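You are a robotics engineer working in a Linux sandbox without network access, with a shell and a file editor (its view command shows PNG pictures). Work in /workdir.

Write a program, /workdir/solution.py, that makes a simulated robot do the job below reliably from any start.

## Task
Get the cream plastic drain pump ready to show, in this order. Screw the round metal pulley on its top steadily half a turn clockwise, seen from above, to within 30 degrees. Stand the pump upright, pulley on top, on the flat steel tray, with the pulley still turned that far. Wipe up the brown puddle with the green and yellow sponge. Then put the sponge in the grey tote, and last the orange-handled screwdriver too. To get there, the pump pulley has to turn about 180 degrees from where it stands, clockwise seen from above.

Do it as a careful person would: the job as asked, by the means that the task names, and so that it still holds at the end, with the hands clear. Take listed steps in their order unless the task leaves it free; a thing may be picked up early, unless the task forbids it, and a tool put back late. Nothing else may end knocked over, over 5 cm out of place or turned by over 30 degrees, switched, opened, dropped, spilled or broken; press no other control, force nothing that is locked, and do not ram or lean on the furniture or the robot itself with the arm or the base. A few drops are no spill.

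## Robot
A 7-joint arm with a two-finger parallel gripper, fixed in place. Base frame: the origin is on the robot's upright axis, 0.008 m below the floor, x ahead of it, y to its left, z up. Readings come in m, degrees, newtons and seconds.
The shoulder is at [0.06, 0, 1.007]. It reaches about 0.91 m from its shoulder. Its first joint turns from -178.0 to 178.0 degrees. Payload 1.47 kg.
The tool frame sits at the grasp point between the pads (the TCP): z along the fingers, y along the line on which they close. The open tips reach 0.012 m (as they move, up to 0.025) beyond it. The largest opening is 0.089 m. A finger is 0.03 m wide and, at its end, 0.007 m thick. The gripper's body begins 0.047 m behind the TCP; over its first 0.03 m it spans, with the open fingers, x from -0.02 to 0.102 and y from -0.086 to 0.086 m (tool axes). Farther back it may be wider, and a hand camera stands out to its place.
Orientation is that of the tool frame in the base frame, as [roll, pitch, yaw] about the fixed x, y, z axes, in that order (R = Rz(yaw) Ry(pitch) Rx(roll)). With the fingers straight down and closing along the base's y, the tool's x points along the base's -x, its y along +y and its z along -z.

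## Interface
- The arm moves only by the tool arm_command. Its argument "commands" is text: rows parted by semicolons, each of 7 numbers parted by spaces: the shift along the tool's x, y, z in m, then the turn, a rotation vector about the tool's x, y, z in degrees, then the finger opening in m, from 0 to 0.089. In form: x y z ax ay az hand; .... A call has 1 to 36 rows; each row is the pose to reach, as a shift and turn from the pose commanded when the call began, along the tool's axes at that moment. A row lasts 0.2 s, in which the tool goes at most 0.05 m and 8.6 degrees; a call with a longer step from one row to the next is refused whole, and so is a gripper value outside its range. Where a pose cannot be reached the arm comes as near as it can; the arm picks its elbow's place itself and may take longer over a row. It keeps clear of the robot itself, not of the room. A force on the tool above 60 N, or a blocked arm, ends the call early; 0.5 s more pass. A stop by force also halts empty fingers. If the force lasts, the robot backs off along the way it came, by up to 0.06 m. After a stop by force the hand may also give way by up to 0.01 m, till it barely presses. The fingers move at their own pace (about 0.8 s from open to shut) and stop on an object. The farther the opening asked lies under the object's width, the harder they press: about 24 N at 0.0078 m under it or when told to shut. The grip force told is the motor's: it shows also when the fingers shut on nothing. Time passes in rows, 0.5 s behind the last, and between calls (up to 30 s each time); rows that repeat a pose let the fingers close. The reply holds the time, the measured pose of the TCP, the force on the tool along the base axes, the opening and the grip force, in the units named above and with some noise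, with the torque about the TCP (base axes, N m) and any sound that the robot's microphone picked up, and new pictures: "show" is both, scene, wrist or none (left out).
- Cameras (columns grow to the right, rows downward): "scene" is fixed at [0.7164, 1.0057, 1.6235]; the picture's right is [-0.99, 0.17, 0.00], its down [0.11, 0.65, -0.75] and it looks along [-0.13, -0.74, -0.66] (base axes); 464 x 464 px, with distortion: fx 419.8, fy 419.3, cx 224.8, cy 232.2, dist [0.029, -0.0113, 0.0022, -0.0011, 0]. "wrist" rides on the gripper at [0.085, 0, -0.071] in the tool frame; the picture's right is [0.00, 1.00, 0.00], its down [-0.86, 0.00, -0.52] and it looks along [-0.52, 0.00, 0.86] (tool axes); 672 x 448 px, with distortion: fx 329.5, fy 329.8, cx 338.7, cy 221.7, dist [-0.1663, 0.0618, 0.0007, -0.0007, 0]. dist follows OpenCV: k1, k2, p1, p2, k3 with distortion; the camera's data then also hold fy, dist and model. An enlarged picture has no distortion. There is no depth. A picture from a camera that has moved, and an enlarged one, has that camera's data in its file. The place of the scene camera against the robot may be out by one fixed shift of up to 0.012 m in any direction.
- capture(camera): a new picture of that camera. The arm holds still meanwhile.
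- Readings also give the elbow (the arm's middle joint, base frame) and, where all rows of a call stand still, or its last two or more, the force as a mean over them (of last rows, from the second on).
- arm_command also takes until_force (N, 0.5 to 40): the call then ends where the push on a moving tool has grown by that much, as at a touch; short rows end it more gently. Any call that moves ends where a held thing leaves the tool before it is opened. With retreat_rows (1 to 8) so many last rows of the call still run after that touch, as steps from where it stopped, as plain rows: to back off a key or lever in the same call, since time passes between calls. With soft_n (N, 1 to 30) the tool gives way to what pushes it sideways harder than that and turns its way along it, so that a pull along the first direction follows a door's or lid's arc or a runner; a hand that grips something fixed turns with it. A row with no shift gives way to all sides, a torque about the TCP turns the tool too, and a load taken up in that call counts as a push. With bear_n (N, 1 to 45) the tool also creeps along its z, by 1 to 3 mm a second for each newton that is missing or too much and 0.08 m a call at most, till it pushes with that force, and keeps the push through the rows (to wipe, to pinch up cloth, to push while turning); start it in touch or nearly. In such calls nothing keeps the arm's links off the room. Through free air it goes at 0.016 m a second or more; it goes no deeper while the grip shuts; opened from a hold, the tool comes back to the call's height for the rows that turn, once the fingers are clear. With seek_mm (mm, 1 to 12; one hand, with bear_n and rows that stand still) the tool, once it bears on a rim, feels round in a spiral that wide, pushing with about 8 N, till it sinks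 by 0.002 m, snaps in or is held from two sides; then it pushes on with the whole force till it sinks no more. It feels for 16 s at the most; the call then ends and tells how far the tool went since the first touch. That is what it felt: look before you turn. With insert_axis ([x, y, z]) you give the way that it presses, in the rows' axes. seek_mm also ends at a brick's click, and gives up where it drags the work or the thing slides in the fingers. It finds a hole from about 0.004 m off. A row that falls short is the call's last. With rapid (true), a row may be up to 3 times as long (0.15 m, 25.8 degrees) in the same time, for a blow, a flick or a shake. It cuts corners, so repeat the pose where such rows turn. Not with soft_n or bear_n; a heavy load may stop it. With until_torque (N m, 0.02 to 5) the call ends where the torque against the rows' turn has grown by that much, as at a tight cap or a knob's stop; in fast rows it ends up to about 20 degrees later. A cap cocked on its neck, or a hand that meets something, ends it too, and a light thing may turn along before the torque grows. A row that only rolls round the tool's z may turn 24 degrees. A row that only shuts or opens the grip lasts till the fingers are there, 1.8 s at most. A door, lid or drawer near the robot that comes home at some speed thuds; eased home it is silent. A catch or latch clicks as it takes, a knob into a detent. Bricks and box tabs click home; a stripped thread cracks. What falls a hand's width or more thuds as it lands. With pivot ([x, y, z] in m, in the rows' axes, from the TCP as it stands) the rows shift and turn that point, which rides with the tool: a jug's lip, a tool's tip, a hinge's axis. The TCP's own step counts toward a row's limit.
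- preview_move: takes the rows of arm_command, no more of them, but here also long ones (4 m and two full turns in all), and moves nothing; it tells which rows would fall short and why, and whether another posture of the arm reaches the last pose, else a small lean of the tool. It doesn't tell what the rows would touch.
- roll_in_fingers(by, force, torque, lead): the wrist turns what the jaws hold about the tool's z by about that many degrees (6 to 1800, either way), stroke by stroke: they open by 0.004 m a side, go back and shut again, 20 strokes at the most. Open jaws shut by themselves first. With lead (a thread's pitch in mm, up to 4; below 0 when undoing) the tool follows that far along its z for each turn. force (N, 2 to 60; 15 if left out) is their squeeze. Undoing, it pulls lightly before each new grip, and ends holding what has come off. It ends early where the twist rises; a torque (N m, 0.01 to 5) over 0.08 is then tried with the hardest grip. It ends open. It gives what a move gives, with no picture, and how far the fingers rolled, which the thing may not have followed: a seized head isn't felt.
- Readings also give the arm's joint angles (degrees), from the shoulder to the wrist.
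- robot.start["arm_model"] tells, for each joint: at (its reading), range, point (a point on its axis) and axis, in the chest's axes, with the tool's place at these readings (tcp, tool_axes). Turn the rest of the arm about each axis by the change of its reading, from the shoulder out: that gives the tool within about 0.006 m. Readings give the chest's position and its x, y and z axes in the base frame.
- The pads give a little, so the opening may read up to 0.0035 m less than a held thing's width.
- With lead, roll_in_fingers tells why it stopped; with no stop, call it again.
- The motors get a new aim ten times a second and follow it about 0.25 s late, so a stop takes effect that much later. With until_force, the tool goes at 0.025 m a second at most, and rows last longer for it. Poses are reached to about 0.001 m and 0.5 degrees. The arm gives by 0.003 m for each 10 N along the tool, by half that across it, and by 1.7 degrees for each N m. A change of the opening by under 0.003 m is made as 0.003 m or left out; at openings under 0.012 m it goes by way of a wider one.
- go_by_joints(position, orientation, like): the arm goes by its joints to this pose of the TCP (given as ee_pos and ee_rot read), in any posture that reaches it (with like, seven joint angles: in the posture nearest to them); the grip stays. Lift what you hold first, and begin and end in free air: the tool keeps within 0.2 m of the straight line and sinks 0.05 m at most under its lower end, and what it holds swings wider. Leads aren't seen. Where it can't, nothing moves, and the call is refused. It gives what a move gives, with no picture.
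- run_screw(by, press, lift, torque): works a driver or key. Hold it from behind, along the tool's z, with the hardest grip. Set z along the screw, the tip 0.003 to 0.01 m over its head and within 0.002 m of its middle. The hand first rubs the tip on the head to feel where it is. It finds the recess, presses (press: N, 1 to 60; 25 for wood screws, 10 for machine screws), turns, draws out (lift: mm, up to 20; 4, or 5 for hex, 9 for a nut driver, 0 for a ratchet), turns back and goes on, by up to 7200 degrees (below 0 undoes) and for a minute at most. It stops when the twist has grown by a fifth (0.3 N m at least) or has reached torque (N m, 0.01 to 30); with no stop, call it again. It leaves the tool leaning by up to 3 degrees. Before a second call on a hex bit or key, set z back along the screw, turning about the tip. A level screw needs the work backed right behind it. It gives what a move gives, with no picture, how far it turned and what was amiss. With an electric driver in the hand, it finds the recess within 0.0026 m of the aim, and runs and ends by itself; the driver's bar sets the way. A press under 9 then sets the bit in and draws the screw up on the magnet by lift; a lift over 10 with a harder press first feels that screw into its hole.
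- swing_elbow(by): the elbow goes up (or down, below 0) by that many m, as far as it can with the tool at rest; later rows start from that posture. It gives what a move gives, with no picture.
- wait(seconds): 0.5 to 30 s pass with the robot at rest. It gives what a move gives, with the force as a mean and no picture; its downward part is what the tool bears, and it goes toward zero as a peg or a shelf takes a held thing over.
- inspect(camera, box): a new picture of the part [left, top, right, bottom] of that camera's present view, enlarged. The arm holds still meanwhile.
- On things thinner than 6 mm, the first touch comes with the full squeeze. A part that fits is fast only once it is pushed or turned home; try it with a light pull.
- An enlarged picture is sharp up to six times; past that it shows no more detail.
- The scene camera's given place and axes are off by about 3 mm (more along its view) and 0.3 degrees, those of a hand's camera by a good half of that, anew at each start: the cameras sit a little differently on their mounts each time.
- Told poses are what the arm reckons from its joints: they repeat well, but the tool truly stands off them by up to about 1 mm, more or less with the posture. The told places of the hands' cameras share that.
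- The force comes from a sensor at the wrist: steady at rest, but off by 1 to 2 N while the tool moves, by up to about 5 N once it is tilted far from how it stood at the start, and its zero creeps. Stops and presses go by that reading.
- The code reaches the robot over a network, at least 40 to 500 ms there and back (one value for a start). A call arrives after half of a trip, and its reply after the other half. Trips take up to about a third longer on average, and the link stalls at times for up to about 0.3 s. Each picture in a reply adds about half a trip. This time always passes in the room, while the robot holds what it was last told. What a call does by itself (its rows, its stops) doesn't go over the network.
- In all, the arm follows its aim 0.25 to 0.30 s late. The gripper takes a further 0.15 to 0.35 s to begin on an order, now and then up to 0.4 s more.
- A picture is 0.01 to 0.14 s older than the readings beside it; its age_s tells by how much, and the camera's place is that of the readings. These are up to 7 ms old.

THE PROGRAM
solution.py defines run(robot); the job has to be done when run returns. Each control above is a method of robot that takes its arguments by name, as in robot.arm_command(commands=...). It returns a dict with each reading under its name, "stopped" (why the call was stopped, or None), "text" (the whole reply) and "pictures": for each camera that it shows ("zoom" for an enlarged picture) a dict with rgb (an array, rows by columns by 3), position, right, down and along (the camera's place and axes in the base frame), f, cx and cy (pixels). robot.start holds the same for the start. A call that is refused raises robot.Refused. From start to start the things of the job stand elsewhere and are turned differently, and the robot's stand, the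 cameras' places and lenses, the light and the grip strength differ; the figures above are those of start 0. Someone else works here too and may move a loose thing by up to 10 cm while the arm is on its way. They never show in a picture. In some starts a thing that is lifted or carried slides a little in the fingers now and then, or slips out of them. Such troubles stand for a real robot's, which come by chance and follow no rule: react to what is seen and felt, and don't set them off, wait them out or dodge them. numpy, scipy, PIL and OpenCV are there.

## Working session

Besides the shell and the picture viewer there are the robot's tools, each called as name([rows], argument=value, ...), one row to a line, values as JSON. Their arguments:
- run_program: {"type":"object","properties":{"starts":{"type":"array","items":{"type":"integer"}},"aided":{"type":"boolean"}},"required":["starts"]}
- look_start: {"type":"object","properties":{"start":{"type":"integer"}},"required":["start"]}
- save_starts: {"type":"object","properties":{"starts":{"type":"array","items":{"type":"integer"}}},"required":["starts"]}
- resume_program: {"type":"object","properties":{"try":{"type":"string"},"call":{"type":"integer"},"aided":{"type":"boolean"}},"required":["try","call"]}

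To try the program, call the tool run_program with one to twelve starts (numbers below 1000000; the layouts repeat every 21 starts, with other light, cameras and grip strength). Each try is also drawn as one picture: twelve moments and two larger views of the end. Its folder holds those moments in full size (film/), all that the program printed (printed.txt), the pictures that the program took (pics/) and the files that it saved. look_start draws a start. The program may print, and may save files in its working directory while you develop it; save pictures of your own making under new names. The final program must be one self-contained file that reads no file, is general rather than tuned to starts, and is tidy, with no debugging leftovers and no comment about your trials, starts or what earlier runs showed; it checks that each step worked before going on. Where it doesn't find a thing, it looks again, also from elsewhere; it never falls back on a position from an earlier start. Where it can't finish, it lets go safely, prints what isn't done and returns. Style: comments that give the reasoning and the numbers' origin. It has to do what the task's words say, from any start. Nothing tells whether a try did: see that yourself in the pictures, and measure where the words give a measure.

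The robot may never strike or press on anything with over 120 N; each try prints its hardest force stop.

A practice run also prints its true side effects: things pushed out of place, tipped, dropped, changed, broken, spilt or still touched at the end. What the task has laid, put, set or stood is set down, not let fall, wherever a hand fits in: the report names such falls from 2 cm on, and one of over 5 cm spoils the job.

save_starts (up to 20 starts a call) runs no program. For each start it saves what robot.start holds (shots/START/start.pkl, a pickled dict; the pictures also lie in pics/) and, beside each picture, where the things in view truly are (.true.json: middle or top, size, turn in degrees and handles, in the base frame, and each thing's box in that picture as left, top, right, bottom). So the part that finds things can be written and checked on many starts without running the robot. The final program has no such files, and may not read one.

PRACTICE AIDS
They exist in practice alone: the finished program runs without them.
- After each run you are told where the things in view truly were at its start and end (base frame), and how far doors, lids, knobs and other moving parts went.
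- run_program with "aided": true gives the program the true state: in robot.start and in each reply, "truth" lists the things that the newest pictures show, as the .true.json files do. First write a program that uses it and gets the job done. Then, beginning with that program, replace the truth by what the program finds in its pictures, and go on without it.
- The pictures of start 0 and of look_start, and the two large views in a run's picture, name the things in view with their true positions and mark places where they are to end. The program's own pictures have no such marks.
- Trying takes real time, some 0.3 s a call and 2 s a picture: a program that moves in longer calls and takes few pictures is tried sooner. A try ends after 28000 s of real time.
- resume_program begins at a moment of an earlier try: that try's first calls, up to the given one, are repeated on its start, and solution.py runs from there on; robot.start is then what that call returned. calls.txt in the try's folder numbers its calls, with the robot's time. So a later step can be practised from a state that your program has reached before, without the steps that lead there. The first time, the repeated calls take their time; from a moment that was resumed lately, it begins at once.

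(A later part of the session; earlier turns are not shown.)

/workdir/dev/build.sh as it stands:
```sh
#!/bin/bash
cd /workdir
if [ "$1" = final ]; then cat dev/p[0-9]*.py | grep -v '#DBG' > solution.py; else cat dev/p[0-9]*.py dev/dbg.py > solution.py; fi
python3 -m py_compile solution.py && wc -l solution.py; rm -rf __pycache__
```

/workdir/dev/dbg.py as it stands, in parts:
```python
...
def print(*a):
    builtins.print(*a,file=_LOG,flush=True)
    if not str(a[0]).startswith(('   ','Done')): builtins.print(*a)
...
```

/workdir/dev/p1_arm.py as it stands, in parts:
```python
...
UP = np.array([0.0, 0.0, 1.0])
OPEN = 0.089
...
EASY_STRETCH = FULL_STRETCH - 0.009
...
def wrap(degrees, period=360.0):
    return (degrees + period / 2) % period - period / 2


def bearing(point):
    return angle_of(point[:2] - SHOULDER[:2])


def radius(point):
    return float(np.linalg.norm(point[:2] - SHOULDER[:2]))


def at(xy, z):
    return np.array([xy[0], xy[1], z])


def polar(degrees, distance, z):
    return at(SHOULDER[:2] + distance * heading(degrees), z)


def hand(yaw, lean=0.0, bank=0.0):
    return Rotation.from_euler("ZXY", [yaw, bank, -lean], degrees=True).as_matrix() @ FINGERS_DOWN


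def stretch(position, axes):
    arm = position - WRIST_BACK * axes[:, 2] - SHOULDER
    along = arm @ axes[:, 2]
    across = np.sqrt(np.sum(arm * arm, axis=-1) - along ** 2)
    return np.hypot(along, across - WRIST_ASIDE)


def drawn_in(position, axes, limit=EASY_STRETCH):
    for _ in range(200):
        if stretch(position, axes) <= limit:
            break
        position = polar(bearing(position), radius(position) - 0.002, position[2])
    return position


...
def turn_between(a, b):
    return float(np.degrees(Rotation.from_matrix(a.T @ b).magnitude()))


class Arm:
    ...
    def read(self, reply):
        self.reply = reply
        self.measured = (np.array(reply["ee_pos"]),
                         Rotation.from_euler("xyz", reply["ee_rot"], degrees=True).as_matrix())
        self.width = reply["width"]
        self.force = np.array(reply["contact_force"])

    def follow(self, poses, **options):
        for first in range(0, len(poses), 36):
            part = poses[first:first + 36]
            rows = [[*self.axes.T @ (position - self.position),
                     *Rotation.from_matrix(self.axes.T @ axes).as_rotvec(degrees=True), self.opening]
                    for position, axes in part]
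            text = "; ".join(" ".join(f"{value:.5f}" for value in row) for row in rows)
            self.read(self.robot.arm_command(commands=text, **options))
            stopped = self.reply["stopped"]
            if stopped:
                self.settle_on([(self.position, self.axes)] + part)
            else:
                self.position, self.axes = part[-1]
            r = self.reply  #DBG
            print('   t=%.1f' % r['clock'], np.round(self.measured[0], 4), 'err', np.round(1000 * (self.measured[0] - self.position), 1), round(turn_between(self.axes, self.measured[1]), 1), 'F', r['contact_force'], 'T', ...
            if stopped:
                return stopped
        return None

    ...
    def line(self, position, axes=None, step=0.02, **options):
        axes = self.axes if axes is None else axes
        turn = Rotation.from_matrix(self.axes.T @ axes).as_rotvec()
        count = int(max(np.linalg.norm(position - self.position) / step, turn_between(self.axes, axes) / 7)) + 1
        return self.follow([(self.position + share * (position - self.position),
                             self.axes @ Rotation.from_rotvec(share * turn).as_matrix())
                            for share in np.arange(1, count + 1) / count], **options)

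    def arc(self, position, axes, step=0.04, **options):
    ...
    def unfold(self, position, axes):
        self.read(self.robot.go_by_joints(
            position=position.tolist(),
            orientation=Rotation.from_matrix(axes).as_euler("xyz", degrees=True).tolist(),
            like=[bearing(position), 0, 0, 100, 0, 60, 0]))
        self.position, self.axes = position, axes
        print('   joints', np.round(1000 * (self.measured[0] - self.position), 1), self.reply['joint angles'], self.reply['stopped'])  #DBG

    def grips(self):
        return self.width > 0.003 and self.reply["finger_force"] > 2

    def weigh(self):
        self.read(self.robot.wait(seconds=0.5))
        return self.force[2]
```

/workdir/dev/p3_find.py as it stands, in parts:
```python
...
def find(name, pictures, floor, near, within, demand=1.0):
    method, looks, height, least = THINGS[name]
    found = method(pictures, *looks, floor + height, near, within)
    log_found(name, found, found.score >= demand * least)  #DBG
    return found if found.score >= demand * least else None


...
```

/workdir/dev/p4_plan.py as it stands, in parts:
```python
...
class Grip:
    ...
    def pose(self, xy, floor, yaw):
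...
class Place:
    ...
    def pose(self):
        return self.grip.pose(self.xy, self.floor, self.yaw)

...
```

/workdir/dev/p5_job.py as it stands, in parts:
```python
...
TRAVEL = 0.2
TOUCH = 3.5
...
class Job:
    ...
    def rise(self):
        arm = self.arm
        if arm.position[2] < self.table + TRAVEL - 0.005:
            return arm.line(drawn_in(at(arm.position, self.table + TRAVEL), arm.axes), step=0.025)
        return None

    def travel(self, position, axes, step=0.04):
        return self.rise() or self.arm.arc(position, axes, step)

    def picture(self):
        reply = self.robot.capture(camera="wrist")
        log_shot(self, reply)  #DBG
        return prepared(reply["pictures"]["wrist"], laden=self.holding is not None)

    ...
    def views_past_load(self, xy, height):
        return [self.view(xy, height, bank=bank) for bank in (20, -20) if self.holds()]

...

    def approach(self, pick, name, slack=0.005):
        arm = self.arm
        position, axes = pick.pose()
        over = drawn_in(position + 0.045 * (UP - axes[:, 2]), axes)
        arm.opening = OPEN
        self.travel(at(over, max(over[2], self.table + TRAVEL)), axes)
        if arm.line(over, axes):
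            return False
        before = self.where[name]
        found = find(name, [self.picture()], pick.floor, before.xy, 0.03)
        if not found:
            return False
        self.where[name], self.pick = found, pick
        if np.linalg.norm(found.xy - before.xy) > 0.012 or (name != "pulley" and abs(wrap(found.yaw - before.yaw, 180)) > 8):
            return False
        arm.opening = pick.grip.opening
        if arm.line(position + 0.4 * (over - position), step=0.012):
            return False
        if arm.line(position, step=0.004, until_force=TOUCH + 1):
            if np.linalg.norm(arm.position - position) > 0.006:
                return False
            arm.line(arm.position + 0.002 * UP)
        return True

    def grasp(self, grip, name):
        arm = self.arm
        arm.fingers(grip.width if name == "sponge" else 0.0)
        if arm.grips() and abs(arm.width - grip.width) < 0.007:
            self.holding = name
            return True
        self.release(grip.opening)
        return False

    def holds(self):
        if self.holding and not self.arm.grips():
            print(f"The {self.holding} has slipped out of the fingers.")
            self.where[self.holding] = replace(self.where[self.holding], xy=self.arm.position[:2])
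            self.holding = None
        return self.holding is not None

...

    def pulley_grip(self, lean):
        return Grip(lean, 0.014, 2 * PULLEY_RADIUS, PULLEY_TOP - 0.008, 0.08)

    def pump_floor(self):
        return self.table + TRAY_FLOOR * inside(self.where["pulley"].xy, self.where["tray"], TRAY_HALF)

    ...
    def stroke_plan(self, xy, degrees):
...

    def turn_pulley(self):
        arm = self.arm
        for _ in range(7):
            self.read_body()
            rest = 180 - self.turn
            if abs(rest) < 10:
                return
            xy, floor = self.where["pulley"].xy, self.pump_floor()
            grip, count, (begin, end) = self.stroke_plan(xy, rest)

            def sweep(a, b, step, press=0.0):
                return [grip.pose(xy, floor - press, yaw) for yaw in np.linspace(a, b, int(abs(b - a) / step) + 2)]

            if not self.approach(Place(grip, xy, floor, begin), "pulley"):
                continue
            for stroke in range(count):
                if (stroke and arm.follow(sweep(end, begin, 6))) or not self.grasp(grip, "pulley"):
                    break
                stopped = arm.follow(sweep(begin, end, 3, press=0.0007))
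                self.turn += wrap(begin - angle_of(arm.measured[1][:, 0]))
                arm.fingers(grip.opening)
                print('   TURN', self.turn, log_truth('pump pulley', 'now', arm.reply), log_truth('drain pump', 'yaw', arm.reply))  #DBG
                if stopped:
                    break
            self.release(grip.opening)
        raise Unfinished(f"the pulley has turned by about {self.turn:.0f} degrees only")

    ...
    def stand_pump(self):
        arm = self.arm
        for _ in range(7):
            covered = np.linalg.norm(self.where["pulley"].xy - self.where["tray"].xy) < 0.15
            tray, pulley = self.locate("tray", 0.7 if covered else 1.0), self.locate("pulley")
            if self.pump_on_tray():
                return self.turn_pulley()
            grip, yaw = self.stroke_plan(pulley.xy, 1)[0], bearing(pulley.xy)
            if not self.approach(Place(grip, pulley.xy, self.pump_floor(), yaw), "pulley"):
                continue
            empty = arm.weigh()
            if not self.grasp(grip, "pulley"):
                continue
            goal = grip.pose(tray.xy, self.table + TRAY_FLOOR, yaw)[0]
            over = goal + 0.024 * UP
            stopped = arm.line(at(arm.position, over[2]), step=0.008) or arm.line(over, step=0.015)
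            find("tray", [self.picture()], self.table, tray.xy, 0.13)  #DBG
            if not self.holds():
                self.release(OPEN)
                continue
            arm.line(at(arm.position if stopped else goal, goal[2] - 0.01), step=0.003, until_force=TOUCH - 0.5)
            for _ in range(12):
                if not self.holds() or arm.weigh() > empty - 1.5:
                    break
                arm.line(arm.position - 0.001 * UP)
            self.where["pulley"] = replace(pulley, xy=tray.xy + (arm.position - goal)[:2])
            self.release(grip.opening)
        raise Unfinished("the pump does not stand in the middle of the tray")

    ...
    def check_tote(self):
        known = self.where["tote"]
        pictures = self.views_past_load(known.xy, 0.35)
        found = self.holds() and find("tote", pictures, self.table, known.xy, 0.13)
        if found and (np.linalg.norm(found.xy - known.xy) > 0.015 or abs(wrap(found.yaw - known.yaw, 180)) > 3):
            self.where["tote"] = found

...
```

View /workdir/view/a.png

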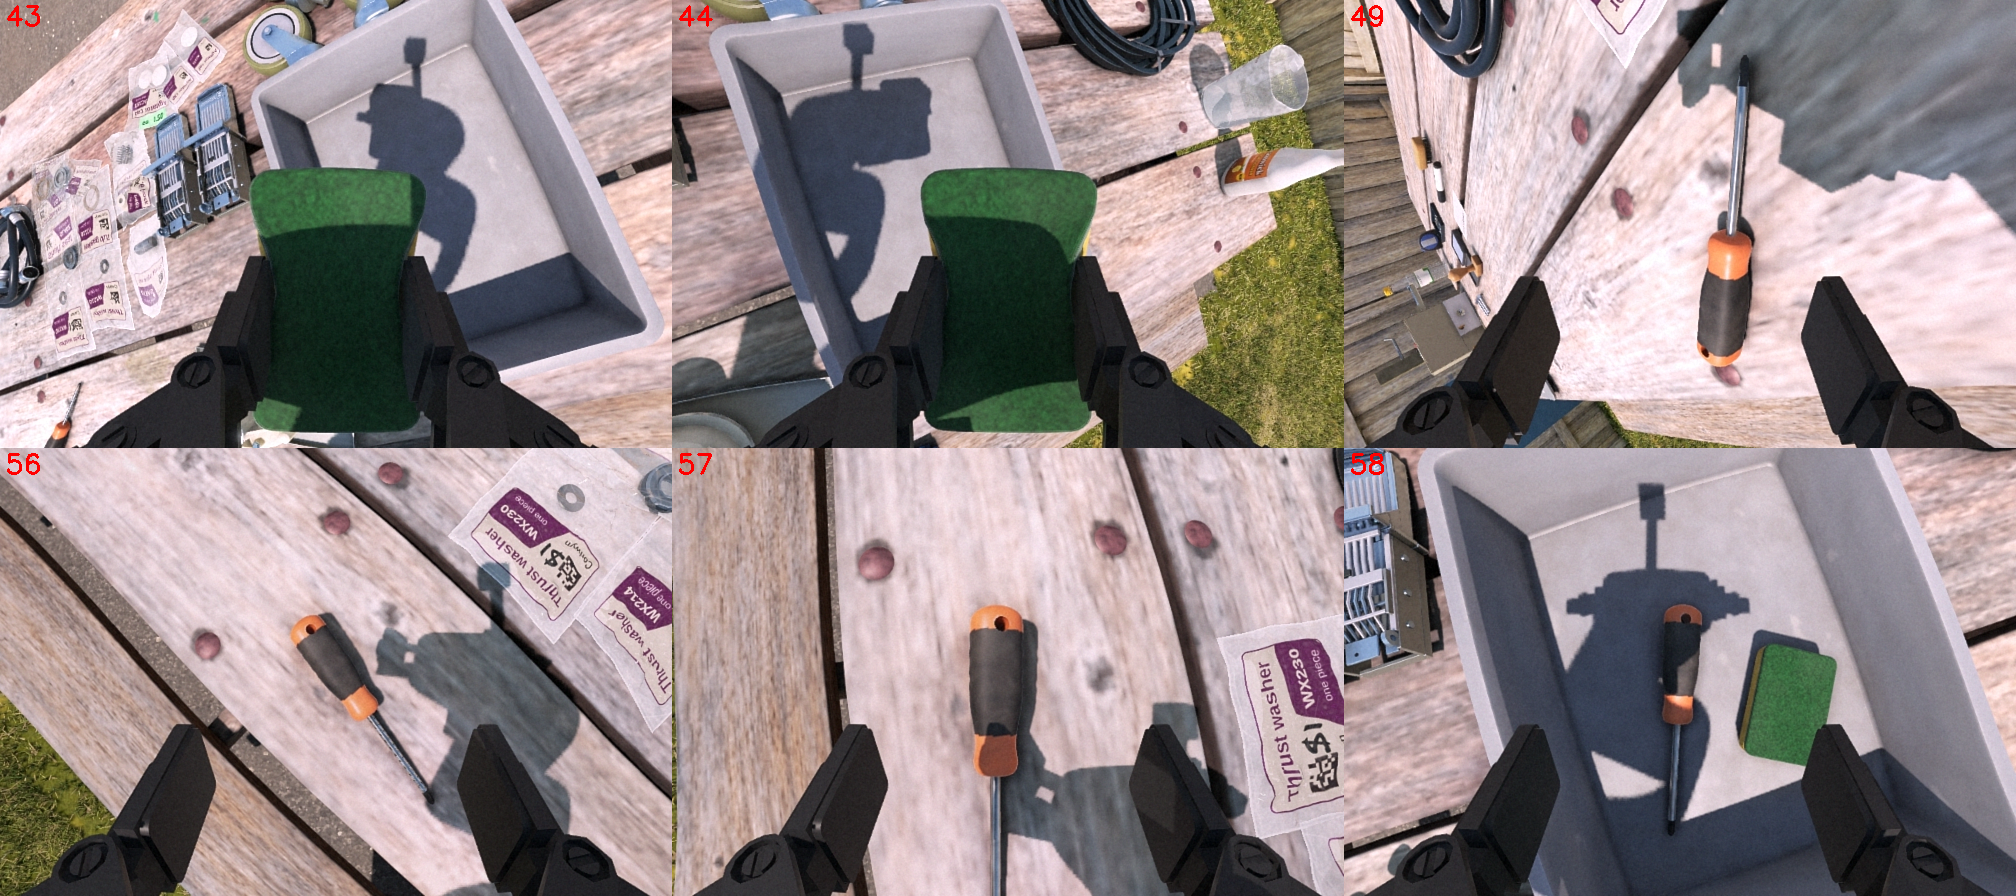

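```bash
cd /workdir && python3 - <<'E'
import re
def sub(f,a,b,n=1):
    s=open(f).read(); assert s.count(a)>=1,(f,a); open(f,'w').write(s.replace(a,b) if n==0 else s.replace(a,b,n))
f='dev/p1_arm.py'
sub(f,'''            stopped = self.reply["stopped"]
''','''            stopped = self.reply["stopped"]
            if (np.linalg.norm(self.measured[0] - part[-1][0]) > 0.008
                    or turn_between(self.measured[1], part[-1][1]) > 3):
                stopped = stopped or "the arm fell short"
''')
sub(f,'''    def grips(self):''','''    def cramped(self):
        joints = np.array(self.reply["joint angles"])
        return joints[5] < -10 or np.abs(joints[::2]).max() > 165

    def grips(self):''')
f='dev/p5_job.py'
sub(f,'''        return self.rise() or self.arm.arc(position, axes, step)
''','''        arm = self.arm
        stopped = self.rise() or arm.arc(position, axes, step)
        if arm.cramped():
            turn = bearing(arm.position)
            roomy = polar(turn, min(radius(arm.position), 0.65), self.table + 0.35), hand(turn, 30)
            arm.line(roomy[0], step=0.025)
            arm.unfold(*roomy)
            stopped = arm.arc(position, axes, step)
        return stopped
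''')
s=open(f).read()
a=s.index("    def approach("); b=s.index("    def grasp(")
s=s[:a]+'''    def still_there(self, name, floor):
        known = self.where[name]
        found = find(name, [self.picture()], floor, known.xy, 0.03, 0.7)
        return (found is not None and np.linalg.norm(found.xy - known.xy) < 0.02
                and (name == "pulley" or abs(wrap(found.yaw - known.yaw, 180)) < 10))

    def approach(self, pick, name):
        arm = self.arm
        position, axes = pick.pose()
        over = drawn_in(position + 0.045 * (UP - axes[:, 2]), axes)
        self.pick, arm.opening = pick, OPEN
        if (self.travel(at(over, max(over[2], self.table + TRAVEL)), axes) or arm.line(over, axes)
                or not self.still_there(name, pick.floor)):
            return False
        arm.opening = pick.grip.opening
        if arm.line(position, step=0.005, until_force=TOUCH + 1):
            if np.linalg.norm(arm.position - position) > 0.006:
                return False
            arm.line(arm.position + 0.002 * UP)
        self.still_there(name, pick.floor)  #DBG
        return True

'''+s[b:]
s=s.replace('''    def pulley_grip(self, lean):
        return Grip(lean, 0.014,''','''    def pulley_grip(self, lean):
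        return Grip(lean, np.interp(lean, [35, 45], [0.02, 0.014]),''')
s=s.replace("def turn_pulley(self):","def turn_pulley(self, near_enough=10):").replace("if abs(rest) < 10:","if abs(rest) < near_enough:").replace("return self.turn_pulley()","return self.turn_pulley(near_enough=20)")
s=s.replace('''            grip, yaw = self.stroke_plan(pulley.xy, 1)[0], bearing(pulley.xy)
            if not self.approach(Place(grip, pulley.xy, self.pump_floor(), yaw), "pulley"):
''','''            yaw = (bearing(pulley.xy) + bearing(tray.xy)) / 2
            for grip in map(self.pulley_grip, range(20, 66, 5)):
                if all(stretch(*grip.pose(xy, self.table, yaw)) <= EASY_STRETCH - 0.005 for xy in (pulley.xy, tray.xy)):
                    break
            print('   CARRY', grip.lean)  #DBG
            if not self.approach(Place(grip, pulley.xy, self.pump_floor(), yaw), "pulley"):
''')
s=s.replace('''            find("tray", [self.picture()], self.table, tray.xy, 0.13)  #DBG
            if not self.holds():
''','''            arm.weigh()
            if not self.holds():
''')
s=s.replace("self.views_past_load(known.xy, 0.35)","self.views_past_load(known.xy, 0.45)").replace('known.xy, 0.13)','known.xy, 0.13, 0.8)')
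open(f,'w').write(s)
E
dev/build.sh
```

```text
1149 solution.py
```

run_program(starts=[0,1,2,3,4,6,7,8,9,11,13,16], aided=true)

```text
start 0: the program ran to its end; ended at 322 s after 149 calls; force stops 0; side effects: none; picture: runs/011_start0/film.png
truly, at the start (base frame, m): pump pulley middle [0.834, 0.139, 0.892], turned to 0.0 degrees (shut 0.0, open 360.0); drain pump middle [0.845, 0.154, 0.823], turned 93.0 degrees; steel tray inside top [0.618, 0.031, 0.77], turned -177.0 degrees; sponge middle [0.545, 0.387, 0.784]; sale box top [0.758, -0.312, 0.772], turned -172.0 degrees; cross screwdriver middle [0.627, 0.547, 0.783], turned 70.0 degrees
truly, at the end (base frame, m): pump pulley middle [0.62, 0.029, 0.894], turned to -176.3 degrees (shut 0.0, open 360.0); drain pump middle [0.632, 0.043, 0.825], turned 90.0 degrees; sponge middle [0.836, -0.294, 0.788]; sale box top [0.758, -0.312, 0.772], turned -172.0 degrees; cross screwdriver middle [0.726, -0.332, 0.787], turned -32.0 degrees; sale box middle [0.758, -0.312, 0.828], turned -172.0 degrees; steel tray middle [0.62, 0.031, 0.773], turned -177.0 degrees
truly, parts that move: pump pulley turns from 0 (shut) to 360 (open) degrees: 0 at the start, -176.3 to 0.1 on the way, -176.3 at the end; fifty cent push bar slides from 0 (shut) to 58 (open) mm: -0 at the start, -0 to -0 on the way, -0 at the end; seventy-five cent push bar slides from 0 (shut) to 58 (open) mm: -0 at the start, -0 to -0 on the way, -0 at the end; caster stem turns from 0 (shut) to 360 (open) degrees: -0 at the start, -0 to -0 on the way, -0 at the end; caster stem turns from 0 (shut) to 360 (open) degrees: 0 at the start, 0 to 0 on the way, 0 at the end; caster stem turns from 0 (shut) to 360 (open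) degrees: -0 at the start, -0 to -0 on the way, -0 at the end; caster wheel turns from 0 (shut) to 360 (open) degrees: -0 at the start, -0 to -0 on the way, -0 at the end; caster wheel turns from 0 (shut) to 360 (open) degrees: 0 at the start, 0 to 0 on the way, 0 at the end

start 1: the program ran to its end; ended at 220 s after 110 calls; force stops 0; side effects: sponge was laid on the spill, not wiped over it; picture: runs/011_start1/film.png
truly, at the start (base frame, m): pump pulley middle [0.853, 0.153, 0.879], turned to 0.0 degrees (shut 0.0, open 360.0); drain pump middle [0.864, 0.168, 0.809], turned 94.0 degrees; steel tray inside top [0.664, 0.046, 0.756], turned 1.0 degrees; sponge middle [0.552, 0.294, 0.771]; sale box top [0.77, -0.322, 0.758], turned -20.0 degrees; cross screwdriver middle [0.561, 0.593, 0.77], turned 73.0 degrees
truly, at the end (base frame, m): pump pulley middle [0.665, 0.046, 0.881], turned to -171.1 degrees (shut 0.0, open 360.0); drain pump middle [0.678, 0.06, 0.811], turned 86.0 degrees; sponge middle [0.55, 0.295, 0.771]; sale box top [0.77, -0.322, 0.758], turned -20.0 degrees; cross screwdriver middle [0.561, 0.593, 0.77], turned 73.0 degrees; steel tray middle [0.665, 0.046, 0.76], turned 1.0 degrees; thrust washer bag middle [0.879, 0.411, 0.757], turned 94.0 degrees; shaft sleeve bag middle [0.894, 0.264, 0.766], turned 94.0 degrees
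truly, parts that move: pump pulley turns from 0 (shut) to 360 (open) degrees: 0 at the start, -171.2 to 0.1 on the way, -171.1 at the end; fifty cent push bar slides from 0 (shut) to 58 (open) mm: -0 at the start, -0 to -0 on the way, -0 at the end; seventy-five cent push bar slides from 0 (shut) to 58 (open) mm: -0 at the start, -0 to -0 on the way, -0 at the end
Stopped: it found no way there; nothing moved. Not done: wipe up the puddle; put the sponge in the tote; put the screwdriver in the tote.

start 2: the program ran to its end; ended at 373 s after 201 calls; force stops 0; side effects: none; picture: runs/011_start2/film.png
truly, at the start (base frame, m): pump pulley middle [0.89, 0.069, 0.876], turned to 0.0 degrees (shut 0.0, open 360.0); drain pump middle [0.903, 0.081, 0.806], turned 83.0 degrees; steel tray inside top [0.647, -0.072, 0.753], turned 10.0 degrees; sponge middle [0.656, 0.232, 0.768]; sale box top [0.7, -0.496, 0.755], turned 86.0 degrees; cross screwdriver middle [0.666, 0.401, 0.767], turned 91.0 degrees
truly, at the end (base frame, m): pump pulley middle [0.646, -0.074, 0.878], turned to -177.1 degrees (shut 0.0, open 360.0); drain pump middle [0.661, -0.062, 0.808], turned 77.0 degrees; sponge middle [0.766, -0.443, 0.772]; sale box top [0.7, -0.496, 0.755], turned 86.0 degrees; cross screwdriver middle [0.725, -0.562, 0.771], turned -49.0 degrees; sale box middle [0.7, -0.496, 0.811], turned 86.0 degrees; caster stem middle [1.039, -0.399, 0.782], turned to 0.0 degrees (shut 0.0, open 360.0)
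truly, parts that move: pump pulley turns from 0 (shut) to 360 (open) degrees: 0 at the start, -177.2 to 0 on the way, -177.1 at the end; fifty cent push bar slides from 0 (shut) to 58 (open) mm: -0 at the start, -0 to -0 on the way, -0 at the end; seventy-five cent push bar slides from 0 (shut) to 58 (open) mm: -0 at the start, -0 to -0 on the way, -0 at the end; caster stem turns from 0 (shut) to 360 (open) degrees: 0 at the start, 0 to 0 on the way, 0 at the end; caster stem turns from 0 (shut) to 360 (open) degrees: -0 at the start, -0 to -0 on the way, -0 at the end; caster wheel turns from 0 (shut) to 360 (open) degrees: -0 at the start, -0 to -0 on the way, -0 at the end; caster wheel turns from 0 (shut) to 360 (open) degrees: -0 at the start, -0 to -0 on the way, -0 at the end; caster wheel turns from 0 (shut) to 360 (open) degrees: 0 at the start, 0 to 0 on the way, 0 at the end

start 3: the program ran to its end; ended at 329 s after 149 calls; force stops 0; side effects: none; picture: runs/011_start3/film.png
truly, at the start (base frame, m): pump pulley middle [0.765, -0.45, 0.881], turned to 0.0 degrees (shut 0.0, open 360.0); drain pump middle [0.784, -0.447, 0.811], turned 50.0 degrees; steel tray inside top [0.57, -0.33, 0.758], turned -17.0 degrees; sponge middle [0.721, -0.123, 0.773]; sale box top [0.286, -0.7, 0.76], turned 60.0 degrees; cross screwdriver middle [0.871, -0.017, 0.772], turned -4.0 degrees
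truly, at the end (base frame, m): pump pulley middle [0.571, -0.33, 0.883], turned to -170.1 degrees (shut 0.0, open 360.0); drain pump middle [0.59, -0.33, 0.813], turned 41.0 degrees; sponge middle [0.273, -0.787, 0.777]; sale box top [0.286, -0.7, 0.76], turned 60.0 degrees; cross screwdriver middle [0.266, -0.67, 0.776], turned -142.0 degrees; sale box middle [0.286, -0.7, 0.816], turned 60.0 degrees; steel tray middle [0.571, -0.331, 0.762], turned -17.0 degrees
truly, parts that move: pump pulley turns from 0 (shut) to 360 (open) degrees: 0 at the start, -170.6 to 0 on the way, -170.1 at the end; seventy-five cent push bar slides from 0 (shut) to 58 (open) mm: -0 at the start, -0 to -0 on the way, -0 at the end; fifty cent push bar slides from 0 (shut) to 58 (open) mm: -0 at the start, -0 to -0 on the way, -0 at the end; caster stem turns from 0 (shut) to 360 (open) degrees: 0 at the start, 0 to 0 on the way, 0 at the end; caster stem turns from 0 (shut) to 360 (open) degrees: 0 at the start, 0 to 0 on the way, 0 at the end; caster stem turns from 0 (shut) to 360 (open) degrees: -0 at the start, -0 to -0 on the way, -0 at the end

start 4: the program ran to its end; ended at 283 s after 151 calls; force stops 0; side effects: none; picture: runs/011_start4/film.png
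truly, at the start (base frame, m): pump pulley middle [0.599, 0.63, 0.883], turned to 0.0 degrees (shut 0.0, open 360.0); drain pump middle [0.599, 0.649, 0.813], turned 130.0 degrees; steel tray inside top [0.47, 0.423, 0.76], turned 34.0 degrees; sponge middle [0.29, 0.581, 0.775]; sale box top [0.84, 0.29, 0.762], turned -140.0 degrees; cross screwdriver middle [0.132, 0.791, 0.774], turned -99.0 degrees
truly, at the end (base frame, m): pump pulley middle [0.472, 0.423, 0.885], turned to -171.0 degrees (shut 0.0, open 360.0); drain pump middle [0.475, 0.441, 0.815], turned 121.0 degrees; sponge middle [0.824, 0.216, 0.779]; sale box top [0.84, 0.29, 0.762], turned -140.0 degrees; cross screwdriver middle [0.795, 0.31, 0.778], turned -163.0 degrees; sale box middle [0.84, 0.29, 0.818], turned -140.0 degrees; caster stem middle [0.965, 0.499, 0.789], turned to -0.0 degrees (shut 0.0, open 360.0); swivel caster middle [1.007, 0.549, 0.789], turned 134.0 degrees; swivel caster middle [1.095, 0.456, 0.789], turned 132.0 degrees; fifty cent coin slide middle [0.824, 0.635, 0.79], turned 128.0 degrees; steel tray middle [0.47, 0.423, 0.764], turned 34.0 degrees; caster wheel middle [1.016, 0.591, 0.788], turned to 0.0 degrees (shut 0.0, open 360.0); fifty cent push bar middle [0.855, 0.659, 0.778], slid to -0.0 (shut 0.0, open 0.058); caster wheel middle [1.137, 0.462, 0.788], turned to -0.0 degrees (shut 0.0, open 360.0); caster stem middle [1.1, 0.553, 0.789], turned to 0.0 degrees (shut 0.0, open 360.0)
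truly, parts that move: pump pulley turns from 0 (shut) to 360 (open) degrees: 0 at the start, -172.3 to 0.4 on the way, -171 at the end; seventy-five cent push bar slides from 0 (shut) to 58 (open) mm: -0 at the start, -0 to -0 on the way, -0 at the end; fifty cent push bar slides from 0 (shut) to 58 (open) mm: -0 at the start, -0 to -0 on the way, -0 at the end; caster stem turns from 0 (shut) to 360 (open) degrees: -0 at the start, -0 to -0 on the way, -0 at the end; caster stem turns from 0 (shut) to 360 (open) degrees: 0 at the start, 0 to 0 on the way, 0 at the end; caster stem turns from 0 (shut) to 360 (open) degrees: -0 at the start, -0 to -0 on the way, -0 at the end; caster wheel turns from 0 (shut) to 360 (open) degrees: -0 at the start, -0 to -0 on the way, -0 at the end; caster wheel turns from 0 (shut) to 360 (open) degrees: -0 at the start, -0 to -0 on the way, -0 at the end

start 6: the program ran to its end; ended at 303 s after 151 calls; force stops 0; side effects: none; picture: runs/011_start6/film.png
truly, at the start (base frame, m): pump pulley middle [0.862, 0.144, 0.876], turned to 0.0 degrees (shut 0.0, open 360.0); drain pump middle [0.873, 0.16, 0.807], turned 94.0 degrees; steel tray inside top [0.603, 0.021, 0.754], turned 7.0 degrees; sponge middle [0.601, 0.261, 0.768]; sale box top [0.843, -0.386, 0.756], turned -179.0 degrees; cross screwdriver middle [0.659, 0.533, 0.767], turned -32.0 degrees
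truly, at the end (base frame, m): pump pulley middle [0.6, 0.02, 0.878], turned to -172.1 degrees (shut 0.0, open 360.0); drain pump middle [0.613, 0.033, 0.809], turned 86.0 degrees; sponge middle [0.768, -0.419, 0.772]; sale box top [0.843, -0.386, 0.756], turned -179.0 degrees; cross screwdriver middle [0.859, -0.378, 0.771], turned -29.0 degrees; sale box middle [0.843, -0.386, 0.812], turned -179.0 degrees; caster stem middle [1.097, -0.287, 0.782], turned to 0.0 degrees (shut 0.0, open 360.0); caster stem middle [1.082, -0.177, 0.782], turned to -0.0 degrees (shut 0.0, open 360.0); swivel caster middle [1.161, -0.287, 0.782], turned 96.0 degrees; swivel caster middle [1.145, -0.161, 0.782], turned 98.0 degrees; steel tray middle [0.603, 0.02, 0.757], turned 7.0 degrees
truly, parts that move: pump pulley turns from 0 (shut) to 360 (open) degrees: 0 at the start, -172.1 to 0.1 on the way, -172.1 at the end; seventy-five cent push bar slides from 0 (shut) to 58 (open) mm: -0 at the start, -0 to -0 on the way, -0 at the end; fifty cent push bar slides from 0 (shut) to 58 (open) mm: -0 at the start, -0 to -0 on the way, -0 at the end; caster stem turns from 0 (shut) to 360 (open) degrees: 0 at the start, 0 to 0 on the way, 0 at the end; caster stem turns from 0 (shut) to 360 (open) degrees: -0 at the start, -0 to -0 on the way, -0 at the end; caster wheel turns from 0 (shut) to 360 (open) degrees: -0 at the start, -0 to -0 on the way, -0 at the end; caster wheel turns from 0 (shut) to 360 (open) degrees: -0 at the start, -0 to -0 on the way, -0 at the end; caster wheel turns from 0 (shut) to 360 (open) degrees: 0 at the start, 0 to 0 on the way, 0 at the end

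start 7: the program ran to its end; ended at 304 s after 149 calls; force stops 0; side effects: none; picture: runs/011_start7/film.png
truly, at the start (base frame, m): pump pulley middle [0.549, 0.637, 0.878], turned to 0.0 degrees (shut 0.0, open 360.0); drain pump middle [0.548, 0.656, 0.809], turned 133.0 degrees; steel tray inside top [0.469, 0.457, 0.756], turned 37.0 degrees; sponge middle [0.255, 0.573, 0.77]; sale box top [0.836, 0.262, 0.758], turned 47.0 degrees; cross screwdriver middle [0.128, 0.806, 0.769], turned 27.0 degrees; steel tray middle [0.469, 0.457, 0.759], turned 37.0 degrees
truly, at the end (base frame, m): pump pulley middle [0.469, 0.459, 0.88], turned to -171.7 degrees (shut 0.0, open 360.0); drain pump middle [0.471, 0.478, 0.811], turned 125.0 degrees; sponge middle [0.828, 0.191, 0.774]; sale box top [0.836, 0.262, 0.758], turned 47.0 degrees; cross screwdriver middle [0.883, 0.312, 0.773], turned 15.0 degrees; sale box middle [0.836, 0.262, 0.814], turned 47.0 degrees; caster stem middle [1.004, 0.45, 0.784], turned to 0.0 degrees (shut 0.0, open 360.0); caster stem middle [0.922, 0.526, 0.784], turned to -0.0 degrees (shut 0.0, open 360.0); swivel caster middle [1.054, 0.491, 0.784], turned 136.0 degrees; swivel caster middle [0.961, 0.579, 0.784], turned 137.0 degrees; caster wheel middle [1.096, 0.499, 0.784], turned to -0.0 degrees (shut 0.0, open 360.0); steel tray middle [0.469, 0.457, 0.759], turned 37.0 degrees; fifty cent coin slide middle [0.774, 0.655, 0.785], turned 132.0 degrees; caster wheel middle [0.968, 0.621, 0.784], turned to 0.0 degrees (shut 0.0, open 360.0); fifty cent push bar middle [0.803, 0.681, 0.773], slid to -0.0 (shut 0.0, open 0.058); caster stem middle [1.054, 0.588, 0.784], turned to 0.0 degrees (shut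 0.0, open 360.0)
truly, parts that move: pump pulley turns from 0 (shut) to 360 (open) degrees: 0 at the start, -171.7 to 0 on the way, -171.7 at the end; seventy-five cent push bar slides from 0 (shut) to 58 (open) mm: -0 at the start, -0 to -0 on the way, -0 at the end; fifty cent push bar slides from 0 (shut) to 58 (open) mm: -0 at the start, -0 to -0 on the way, -0 at the end; caster stem turns from 0 (shut) to 360 (open) degrees: -0 at the start, -0 to -0 on the way, -0 at the end; caster stem turns from 0 (shut) to 360 (open) degrees: 0 at the start, 0 to 0 on the way, 0 at the end; caster stem turns from 0 (shut) to 360 (open) degrees: -0 at the start, -0 to -0 on the way, -0 at the end; caster wheel turns from 0 (shut) to 360 (open) degrees: -0 at the start, -0 to -0 on the way, -0 at the end; caster wheel turns from 0 (shut) to 360 (open) degrees: -0 at the start, -0 to -0 on the way, -0 at the end

start 8: the program ran to its end; ended at 300 s after 149 calls; force stops 0; side effects: none; picture: runs/011_start8/film.png
truly, at the start (base frame, m): pump pulley middle [0.652, 0.578, 0.887], turned to 0.0 degrees (shut 0.0, open 360.0); drain pump middle [0.653, 0.597, 0.818], turned 129.0 degrees; steel tray inside top [0.539, 0.364, 0.765], turned -141.0 degrees; sponge middle [0.354, 0.572, 0.779]; sale box top [0.834, 0.051, 0.767], turned -36.0 degrees; cross screwdriver middle [0.261, 0.705, 0.778], turned 12.0 degrees
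truly, at the end (base frame, m): pump pulley middle [0.54, 0.364, 0.889], turned to -171.8 degrees (shut 0.0, open 360.0); drain pump middle [0.543, 0.383, 0.82], turned 122.0 degrees; steel tray inside top [0.539, 0.365, 0.765], turned -141.0 degrees; sponge middle [0.895, 0.009, 0.783]; sale box top [0.834, 0.051, 0.767], turned -36.0 degrees; cross screwdriver middle [0.8, 0.083, 0.782], turned 14.0 degrees; sale box middle [0.834, 0.051, 0.823], turned -36.0 degrees; steel tray middle [0.539, 0.365, 0.768], turned -141.0 degrees
truly, parts that move: pump pulley turns from 0 (shut) to 360 (open) degrees: 0 at the start, -171.8 to 0.2 on the way, -171.8 at the end; fifty cent push bar slides from 0 (shut) to 58 (open) mm: -0 at the start, -0 to -0 on the way, -0 at the end; seventy-five cent push bar slides from 0 (shut) to 58 (open) mm: -0 at the start, -0 to -0 on the way, -0 at the end; caster stem turns from 0 (shut) to 360 (open) degrees: 0 at the start, 0 to 0 on the way, 0 at the end; caster stem turns from 0 (shut) to 360 (open) degrees: 0 at the start, 0 to 0 on the way, 0 at the end; caster stem turns from 0 (shut) to 360 (open) degrees: -0 at the start, -0 to -0 on the way, -0 at the end

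start 9: the program ran to its end; ended at 394 s after 173 calls; force stops 0; side effects: none; picture: runs/011_start9/film.png
truly, at the start (base frame, m): pump pulley middle [0.843, 0.012, 0.882], turned to 0.0 degrees (shut 0.0, open 360.0); drain pump middle [0.856, 0.025, 0.813], turned 85.0 degrees; steel tray inside top [0.614, -0.066, 0.76], turned 175.0 degrees; sponge middle [0.606, 0.183, 0.774]; sale box top [0.739, -0.435, 0.762], turned -13.0 degrees; cross screwdriver middle [0.627, 0.389, 0.773], turned -174.0 degrees
truly, at the end (base frame, m): pump pulley middle [0.615, -0.066, 0.884], turned to -170.6 degrees (shut 0.0, open 360.0); drain pump middle [0.63, -0.054, 0.815], turned 78.0 degrees; sponge middle [0.668, -0.466, 0.778]; sale box top [0.739, -0.435, 0.762], turned -13.0 degrees; cross screwdriver middle [0.753, -0.403, 0.769], turned 146.0 degrees; sale box middle [0.739, -0.435, 0.818], turned -13.0 degrees; caster stem middle [1.012, -0.45, 0.788], turned to 0.0 degrees (shut 0.0, open 360.0); caster stem middle [1.013, -0.338, 0.788], turned to -0.0 degrees (shut 0.0, open 360.0); swivel caster middle [1.076, -0.459, 0.788], turned 88.0 degrees; swivel caster middle [1.078, -0.332, 0.788], turned 89.0 degrees; caster wheel middle [1.111, -0.485, 0.788], turned to -0.0 degrees (shut 0.0, open 360.0); fifty cent coin slide middle [1.008, -0.142, 0.789], turned 84.0 degrees; caster wheel middle [1.114, -0.308, 0.788], turned to 0.0 degrees (shut 0.0, open 360.0); steel tray middle [0.614, -0.066, 0.763], turned 175.0 degrees; caster stem middle [1.147, -0.394, 0.788], turned to 0.0 degrees (shut 0.0, open 360.0); fifty cent push bar middle [1.046, -0.146, 0.777], slid to -0.0 (shut 0.0, open 0.058)
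truly, parts that move: pump pulley turns from 0 (shut) to 360 (open) degrees: 0 at the start, -170.9 to 0 on the way, -170.6 at the end; fifty cent push bar slides from 0 (shut) to 58 (open) mm: -0 at the start, -0 to -0 on the way, -0 at the end; seventy-five cent push bar slides from 0 (shut) to 58 (open) mm: -0 at the start, -0 to -0 on the way, -0 at the end; caster stem turns from 0 (shut) to 360 (open) degrees: 0 at the start, 0 to 0 on the way, 0 at the end; caster stem turns from 0 (shut) to 360 (open) degrees: -0 at the start, -0 to -0 on the way, -0 at the end; caster wheel turns from 0 (shut) to 360 (open) degrees: -0 at the start, -0 to -0 on the way, -0 at the end; caster wheel turns from 0 (shut) to 360 (open) degrees: -0 at the start, -0 to -0 on the way, -0 at the end; caster wheel turns from 0 (shut) to 360 (open) degrees: 0 at the start, 0 to 0 on the way, 0 at the end
The screwdriver has slipped out of the fingers.
The screwdriver has slipped out of the fingers.

start 11: the program ran to its end; ended at 290 s after 157 calls; force stops 0; side effects: none; picture: runs/011_start11/film.png
truly, at the start (base frame, m): pump pulley middle [0.678, -0.538, 0.881], turned to 0.0 degrees (shut 0.0, open 360.0); drain pump middle [0.696, -0.535, 0.811], turned 48.0 degrees; steel tray inside top [0.449, -0.461, 0.758], turned 138.0 degrees; sponge middle [0.702, -0.167, 0.773]; sale box top [0.376, -0.826, 0.76], turned 138.0 degrees; cross screwdriver middle [0.764, -0.093, 0.772], turned -28.0 degrees
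truly, at the end (base frame, m): pump pulley middle [0.447, -0.46, 0.883], turned to -171.7 degrees (shut 0.0, open 360.0); drain pump middle [0.466, -0.46, 0.813], turned 40.0 degrees; sponge middle [0.306, -0.793, 0.777]; sale box top [0.376, -0.826, 0.76], turned 138.0 degrees; cross screwdriver middle [0.429, -0.827, 0.776], turned -48.0 degrees; sale box middle [0.376, -0.826, 0.816], turned 138.0 degrees; caster stem middle [0.6, -0.92, 0.787], turned to -0.0 degrees (shut 0.0, open 360.0); steel tray middle [0.448, -0.461, 0.762], turned 138.0 degrees; swivel caster middle [0.656, -0.953, 0.786], turned 52.0 degrees; fifty cent coin slide middle [0.716, -0.761, 0.788], turned 47.0 degrees; swivel caster middle [0.577, -1.054, 0.786], turned 51.0 degrees; fifty cent push bar middle [0.744, -0.787, 0.776], slid to -0.0 (shut 0.0, open 0.058); caster wheel middle [0.699, -0.956, 0.786], turned to 0.0 degrees (shut 0.0, open 360.0); caster wheel middle [0.589, -1.095, 0.786], turned to -0.0 degrees (shut 0.0, open 360.0); seventy-five cent coin slide middle [0.785, -0.683, 0.788], turned 50.0 degrees
truly, parts that move: pump pulley turns from 0 (shut) to 360 (open) degrees: 0 at the start, -172.4 to 0.3 on the way, -171.7 at the end; fifty cent push bar slides from 0 (shut) to 58 (open) mm: -0 at the start, -0 to -0 on the way, -0 at the end; seventy-five cent push bar slides from 0 (shut) to 58 (open) mm: -0 at the start, -0 to -0 on the way, -0 at the end; caster stem turns from 0 (shut) to 360 (open) degrees: 0 at the start, 0 to 0 on the way, 0 at the end; caster stem turns from 0 (shut) to 360 (open) degrees: -0 at the start, -0 to -0 on the way, -0 at the end; caster wheel turns from 0 (shut) to 360 (open) degrees: -0 at the start, -0 to -0 on the way, -0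 at the end; caster wheel turns from 0 (shut) to 360 (open) degrees: 0 at the start, 0 to 0 on the way, 0 at the end; caster stem turns from 0 (shut) to 360 (open) degrees: -0 at the start, -0 to -0 on the way, -0 at the end

start 13: the program ran to its end; ended at 326 s after 164 calls; force stops 0; side effects: none; picture: runs/011_start13/film.png
truly, at the start (base frame, m): pump pulley middle [0.701, -0.523, 0.875], turned to 0.0 degrees (shut 0.0, open 360.0); drain pump middle [0.719, -0.523, 0.805], turned 42.0 degrees; steel tray inside top [0.481, -0.422, 0.752], turned 132.0 degrees; sponge middle [0.676, -0.201, 0.766]; sale box top [0.273, -0.77, 0.754], turned 119.0 degrees; cross screwdriver middle [0.846, -0.094, 0.765], turned -151.0 degrees
truly, at the end (base frame, m): pump pulley middle [0.484, -0.424, 0.877], turned to -172.0 degrees (shut 0.0, open 360.0); drain pump middle [0.502, -0.426, 0.807], turned 33.0 degrees; sponge middle [0.216, -0.758, 0.77]; sale box top [0.273, -0.77, 0.754], turned 119.0 degrees; cross screwdriver middle [0.307, -0.747, 0.769], turned 110.0 degrees; sale box middle [0.273, -0.77, 0.81], turned 119.0 degrees; caster stem middle [0.505, -0.974, 0.78], turned to 0.0 degrees (shut 0.0, open 360.0); caster stem middle [0.583, -0.895, 0.78], turned to -0.0 degrees (shut 0.0, open 360.0); swivel caster middle [0.545, -1.026, 0.78], turned 44.0 degrees; swivel caster middle [0.635, -0.934, 0.78], turned 46.0 degrees; steel tray middle [0.482, -0.423, 0.756], turned 132.0 degrees; caster wheel middle [0.553, -1.068, 0.78], turned to -0.0 degrees (shut 0.0, open 360.0); fifty cent coin slide middle [0.715, -0.749, 0.782], turned 40.0 degrees
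truly, parts that move: pump pulley turns from 0 (shut) to 360 (open) degrees: 0 at the start, -172 to 0.2 on the way, -172 at the end; fifty cent push bar slides from 0 (shut) to 58 (open) mm: -0 at the start, -0 to -0 on the way, -0 at the end; seventy-five cent push bar slides from 0 (shut) to 58 (open) mm: -0 at the start, -0 to -0 on the way, -0 at the end; caster stem turns from 0 (shut) to 360 (open) degrees: 0 at the start, 0 to 0 on the way, 0 at the end; caster stem turns from 0 (shut) to 360 (open) degrees: -0 at the start, -0 to -0 on the way, -0 at the end; caster stem turns from 0 (shut) to 360 (open) degrees: 0 at the start, 0 to 0 on the way, 0 at the end; caster wheel turns from 0 (shut) to 360 (open) degrees: -0 at the start, -0 to -0 on the way, -0 at the end; caster wheel turns from 0 (shut) to 360 (open) degrees: 0 at the start, 0 to 0 on the way, 0 at the end

start 16: the program ran to its end; ended at 306 s after 149 calls; force stops 0; side effects: none; picture: runs/011_start16/film.png
truly, at the start (base frame, m): pump pulley middle [0.839, 0.225, 0.877], turned to 0.0 degrees (shut 0.0, open 360.0); drain pump middle [0.849, 0.24, 0.808], turned 97.0 degrees; steel tray inside top [0.658, 0.154, 0.755], turned 8.0 degrees; sponge middle [0.532, 0.338, 0.769]; sale box top [0.877, -0.249, 0.757], turned -78.0 degrees; cross screwdriver middle [0.542, 0.502, 0.768], turned -131.0 degrees
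truly, at the end (base frame, m): pump pulley middle [0.659, 0.152, 0.879], turned to -170.7 degrees (shut 0.0, open 360.0); drain pump middle [0.672, 0.166, 0.81], turned 88.0 degrees; sponge middle [0.872, -0.174, 0.773]; sale box top [0.877, -0.249, 0.757], turned -78.0 degrees; cross screwdriver middle [0.81, -0.206, 0.772], turned 123.0 degrees; sale box middle [0.877, -0.249, 0.813], turned -78.0 degrees; caster stem middle [1.095, -0.195, 0.783], turned to 0.0 degrees (shut 0.0, open 360.0); caster stem middle [1.074, -0.085, 0.783], turned to -0.0 degrees (shut 0.0, open 360.0); swivel caster middle [1.16, -0.192, 0.783], turned 99.0 degrees; swivel caster middle [1.136, -0.066, 0.783], turned 101.0 degrees; caster wheel middle [1.199, -0.21, 0.783], turned to 0.0 degrees (shut 0.0, open 360.0)
truly, parts that move: pump pulley turns from 0 (shut) to 360 (open) degrees: 0 at the start, -171.2 to 0 on the way, -170.7 at the end; seventy-five cent push bar slides from 0 (shut) to 58 (open) mm: -0 at the start, -0 to -0 on the way, -0 at the end; fifty cent push bar slides from 0 (shut) to 58 (open) mm: -0 at the start, -0 to -0 on the way, -0 at the end; caster stem turns from 0 (shut) to 360 (open) degrees: -0 at the start, -0 to -0 on the way, -0 at the end; caster stem turns from 0 (shut) to 360 (open) degrees: 0 at the start, 0 to 0 on the way, 0 at the end; caster wheel turns from 0 (shut) to 360 (open) degrees: 0 at the start, 0 to 0 on the way, 0 at the end; caster wheel turns from 0 (shut) to 360 (open) degrees: 0 at the start, 0 to 0 on the way, 0 at the end; caster stem turns from 0 (shut) to 360 (open) degrees: 0 at the start, 0 to 0 on the way, 0 at the end
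```

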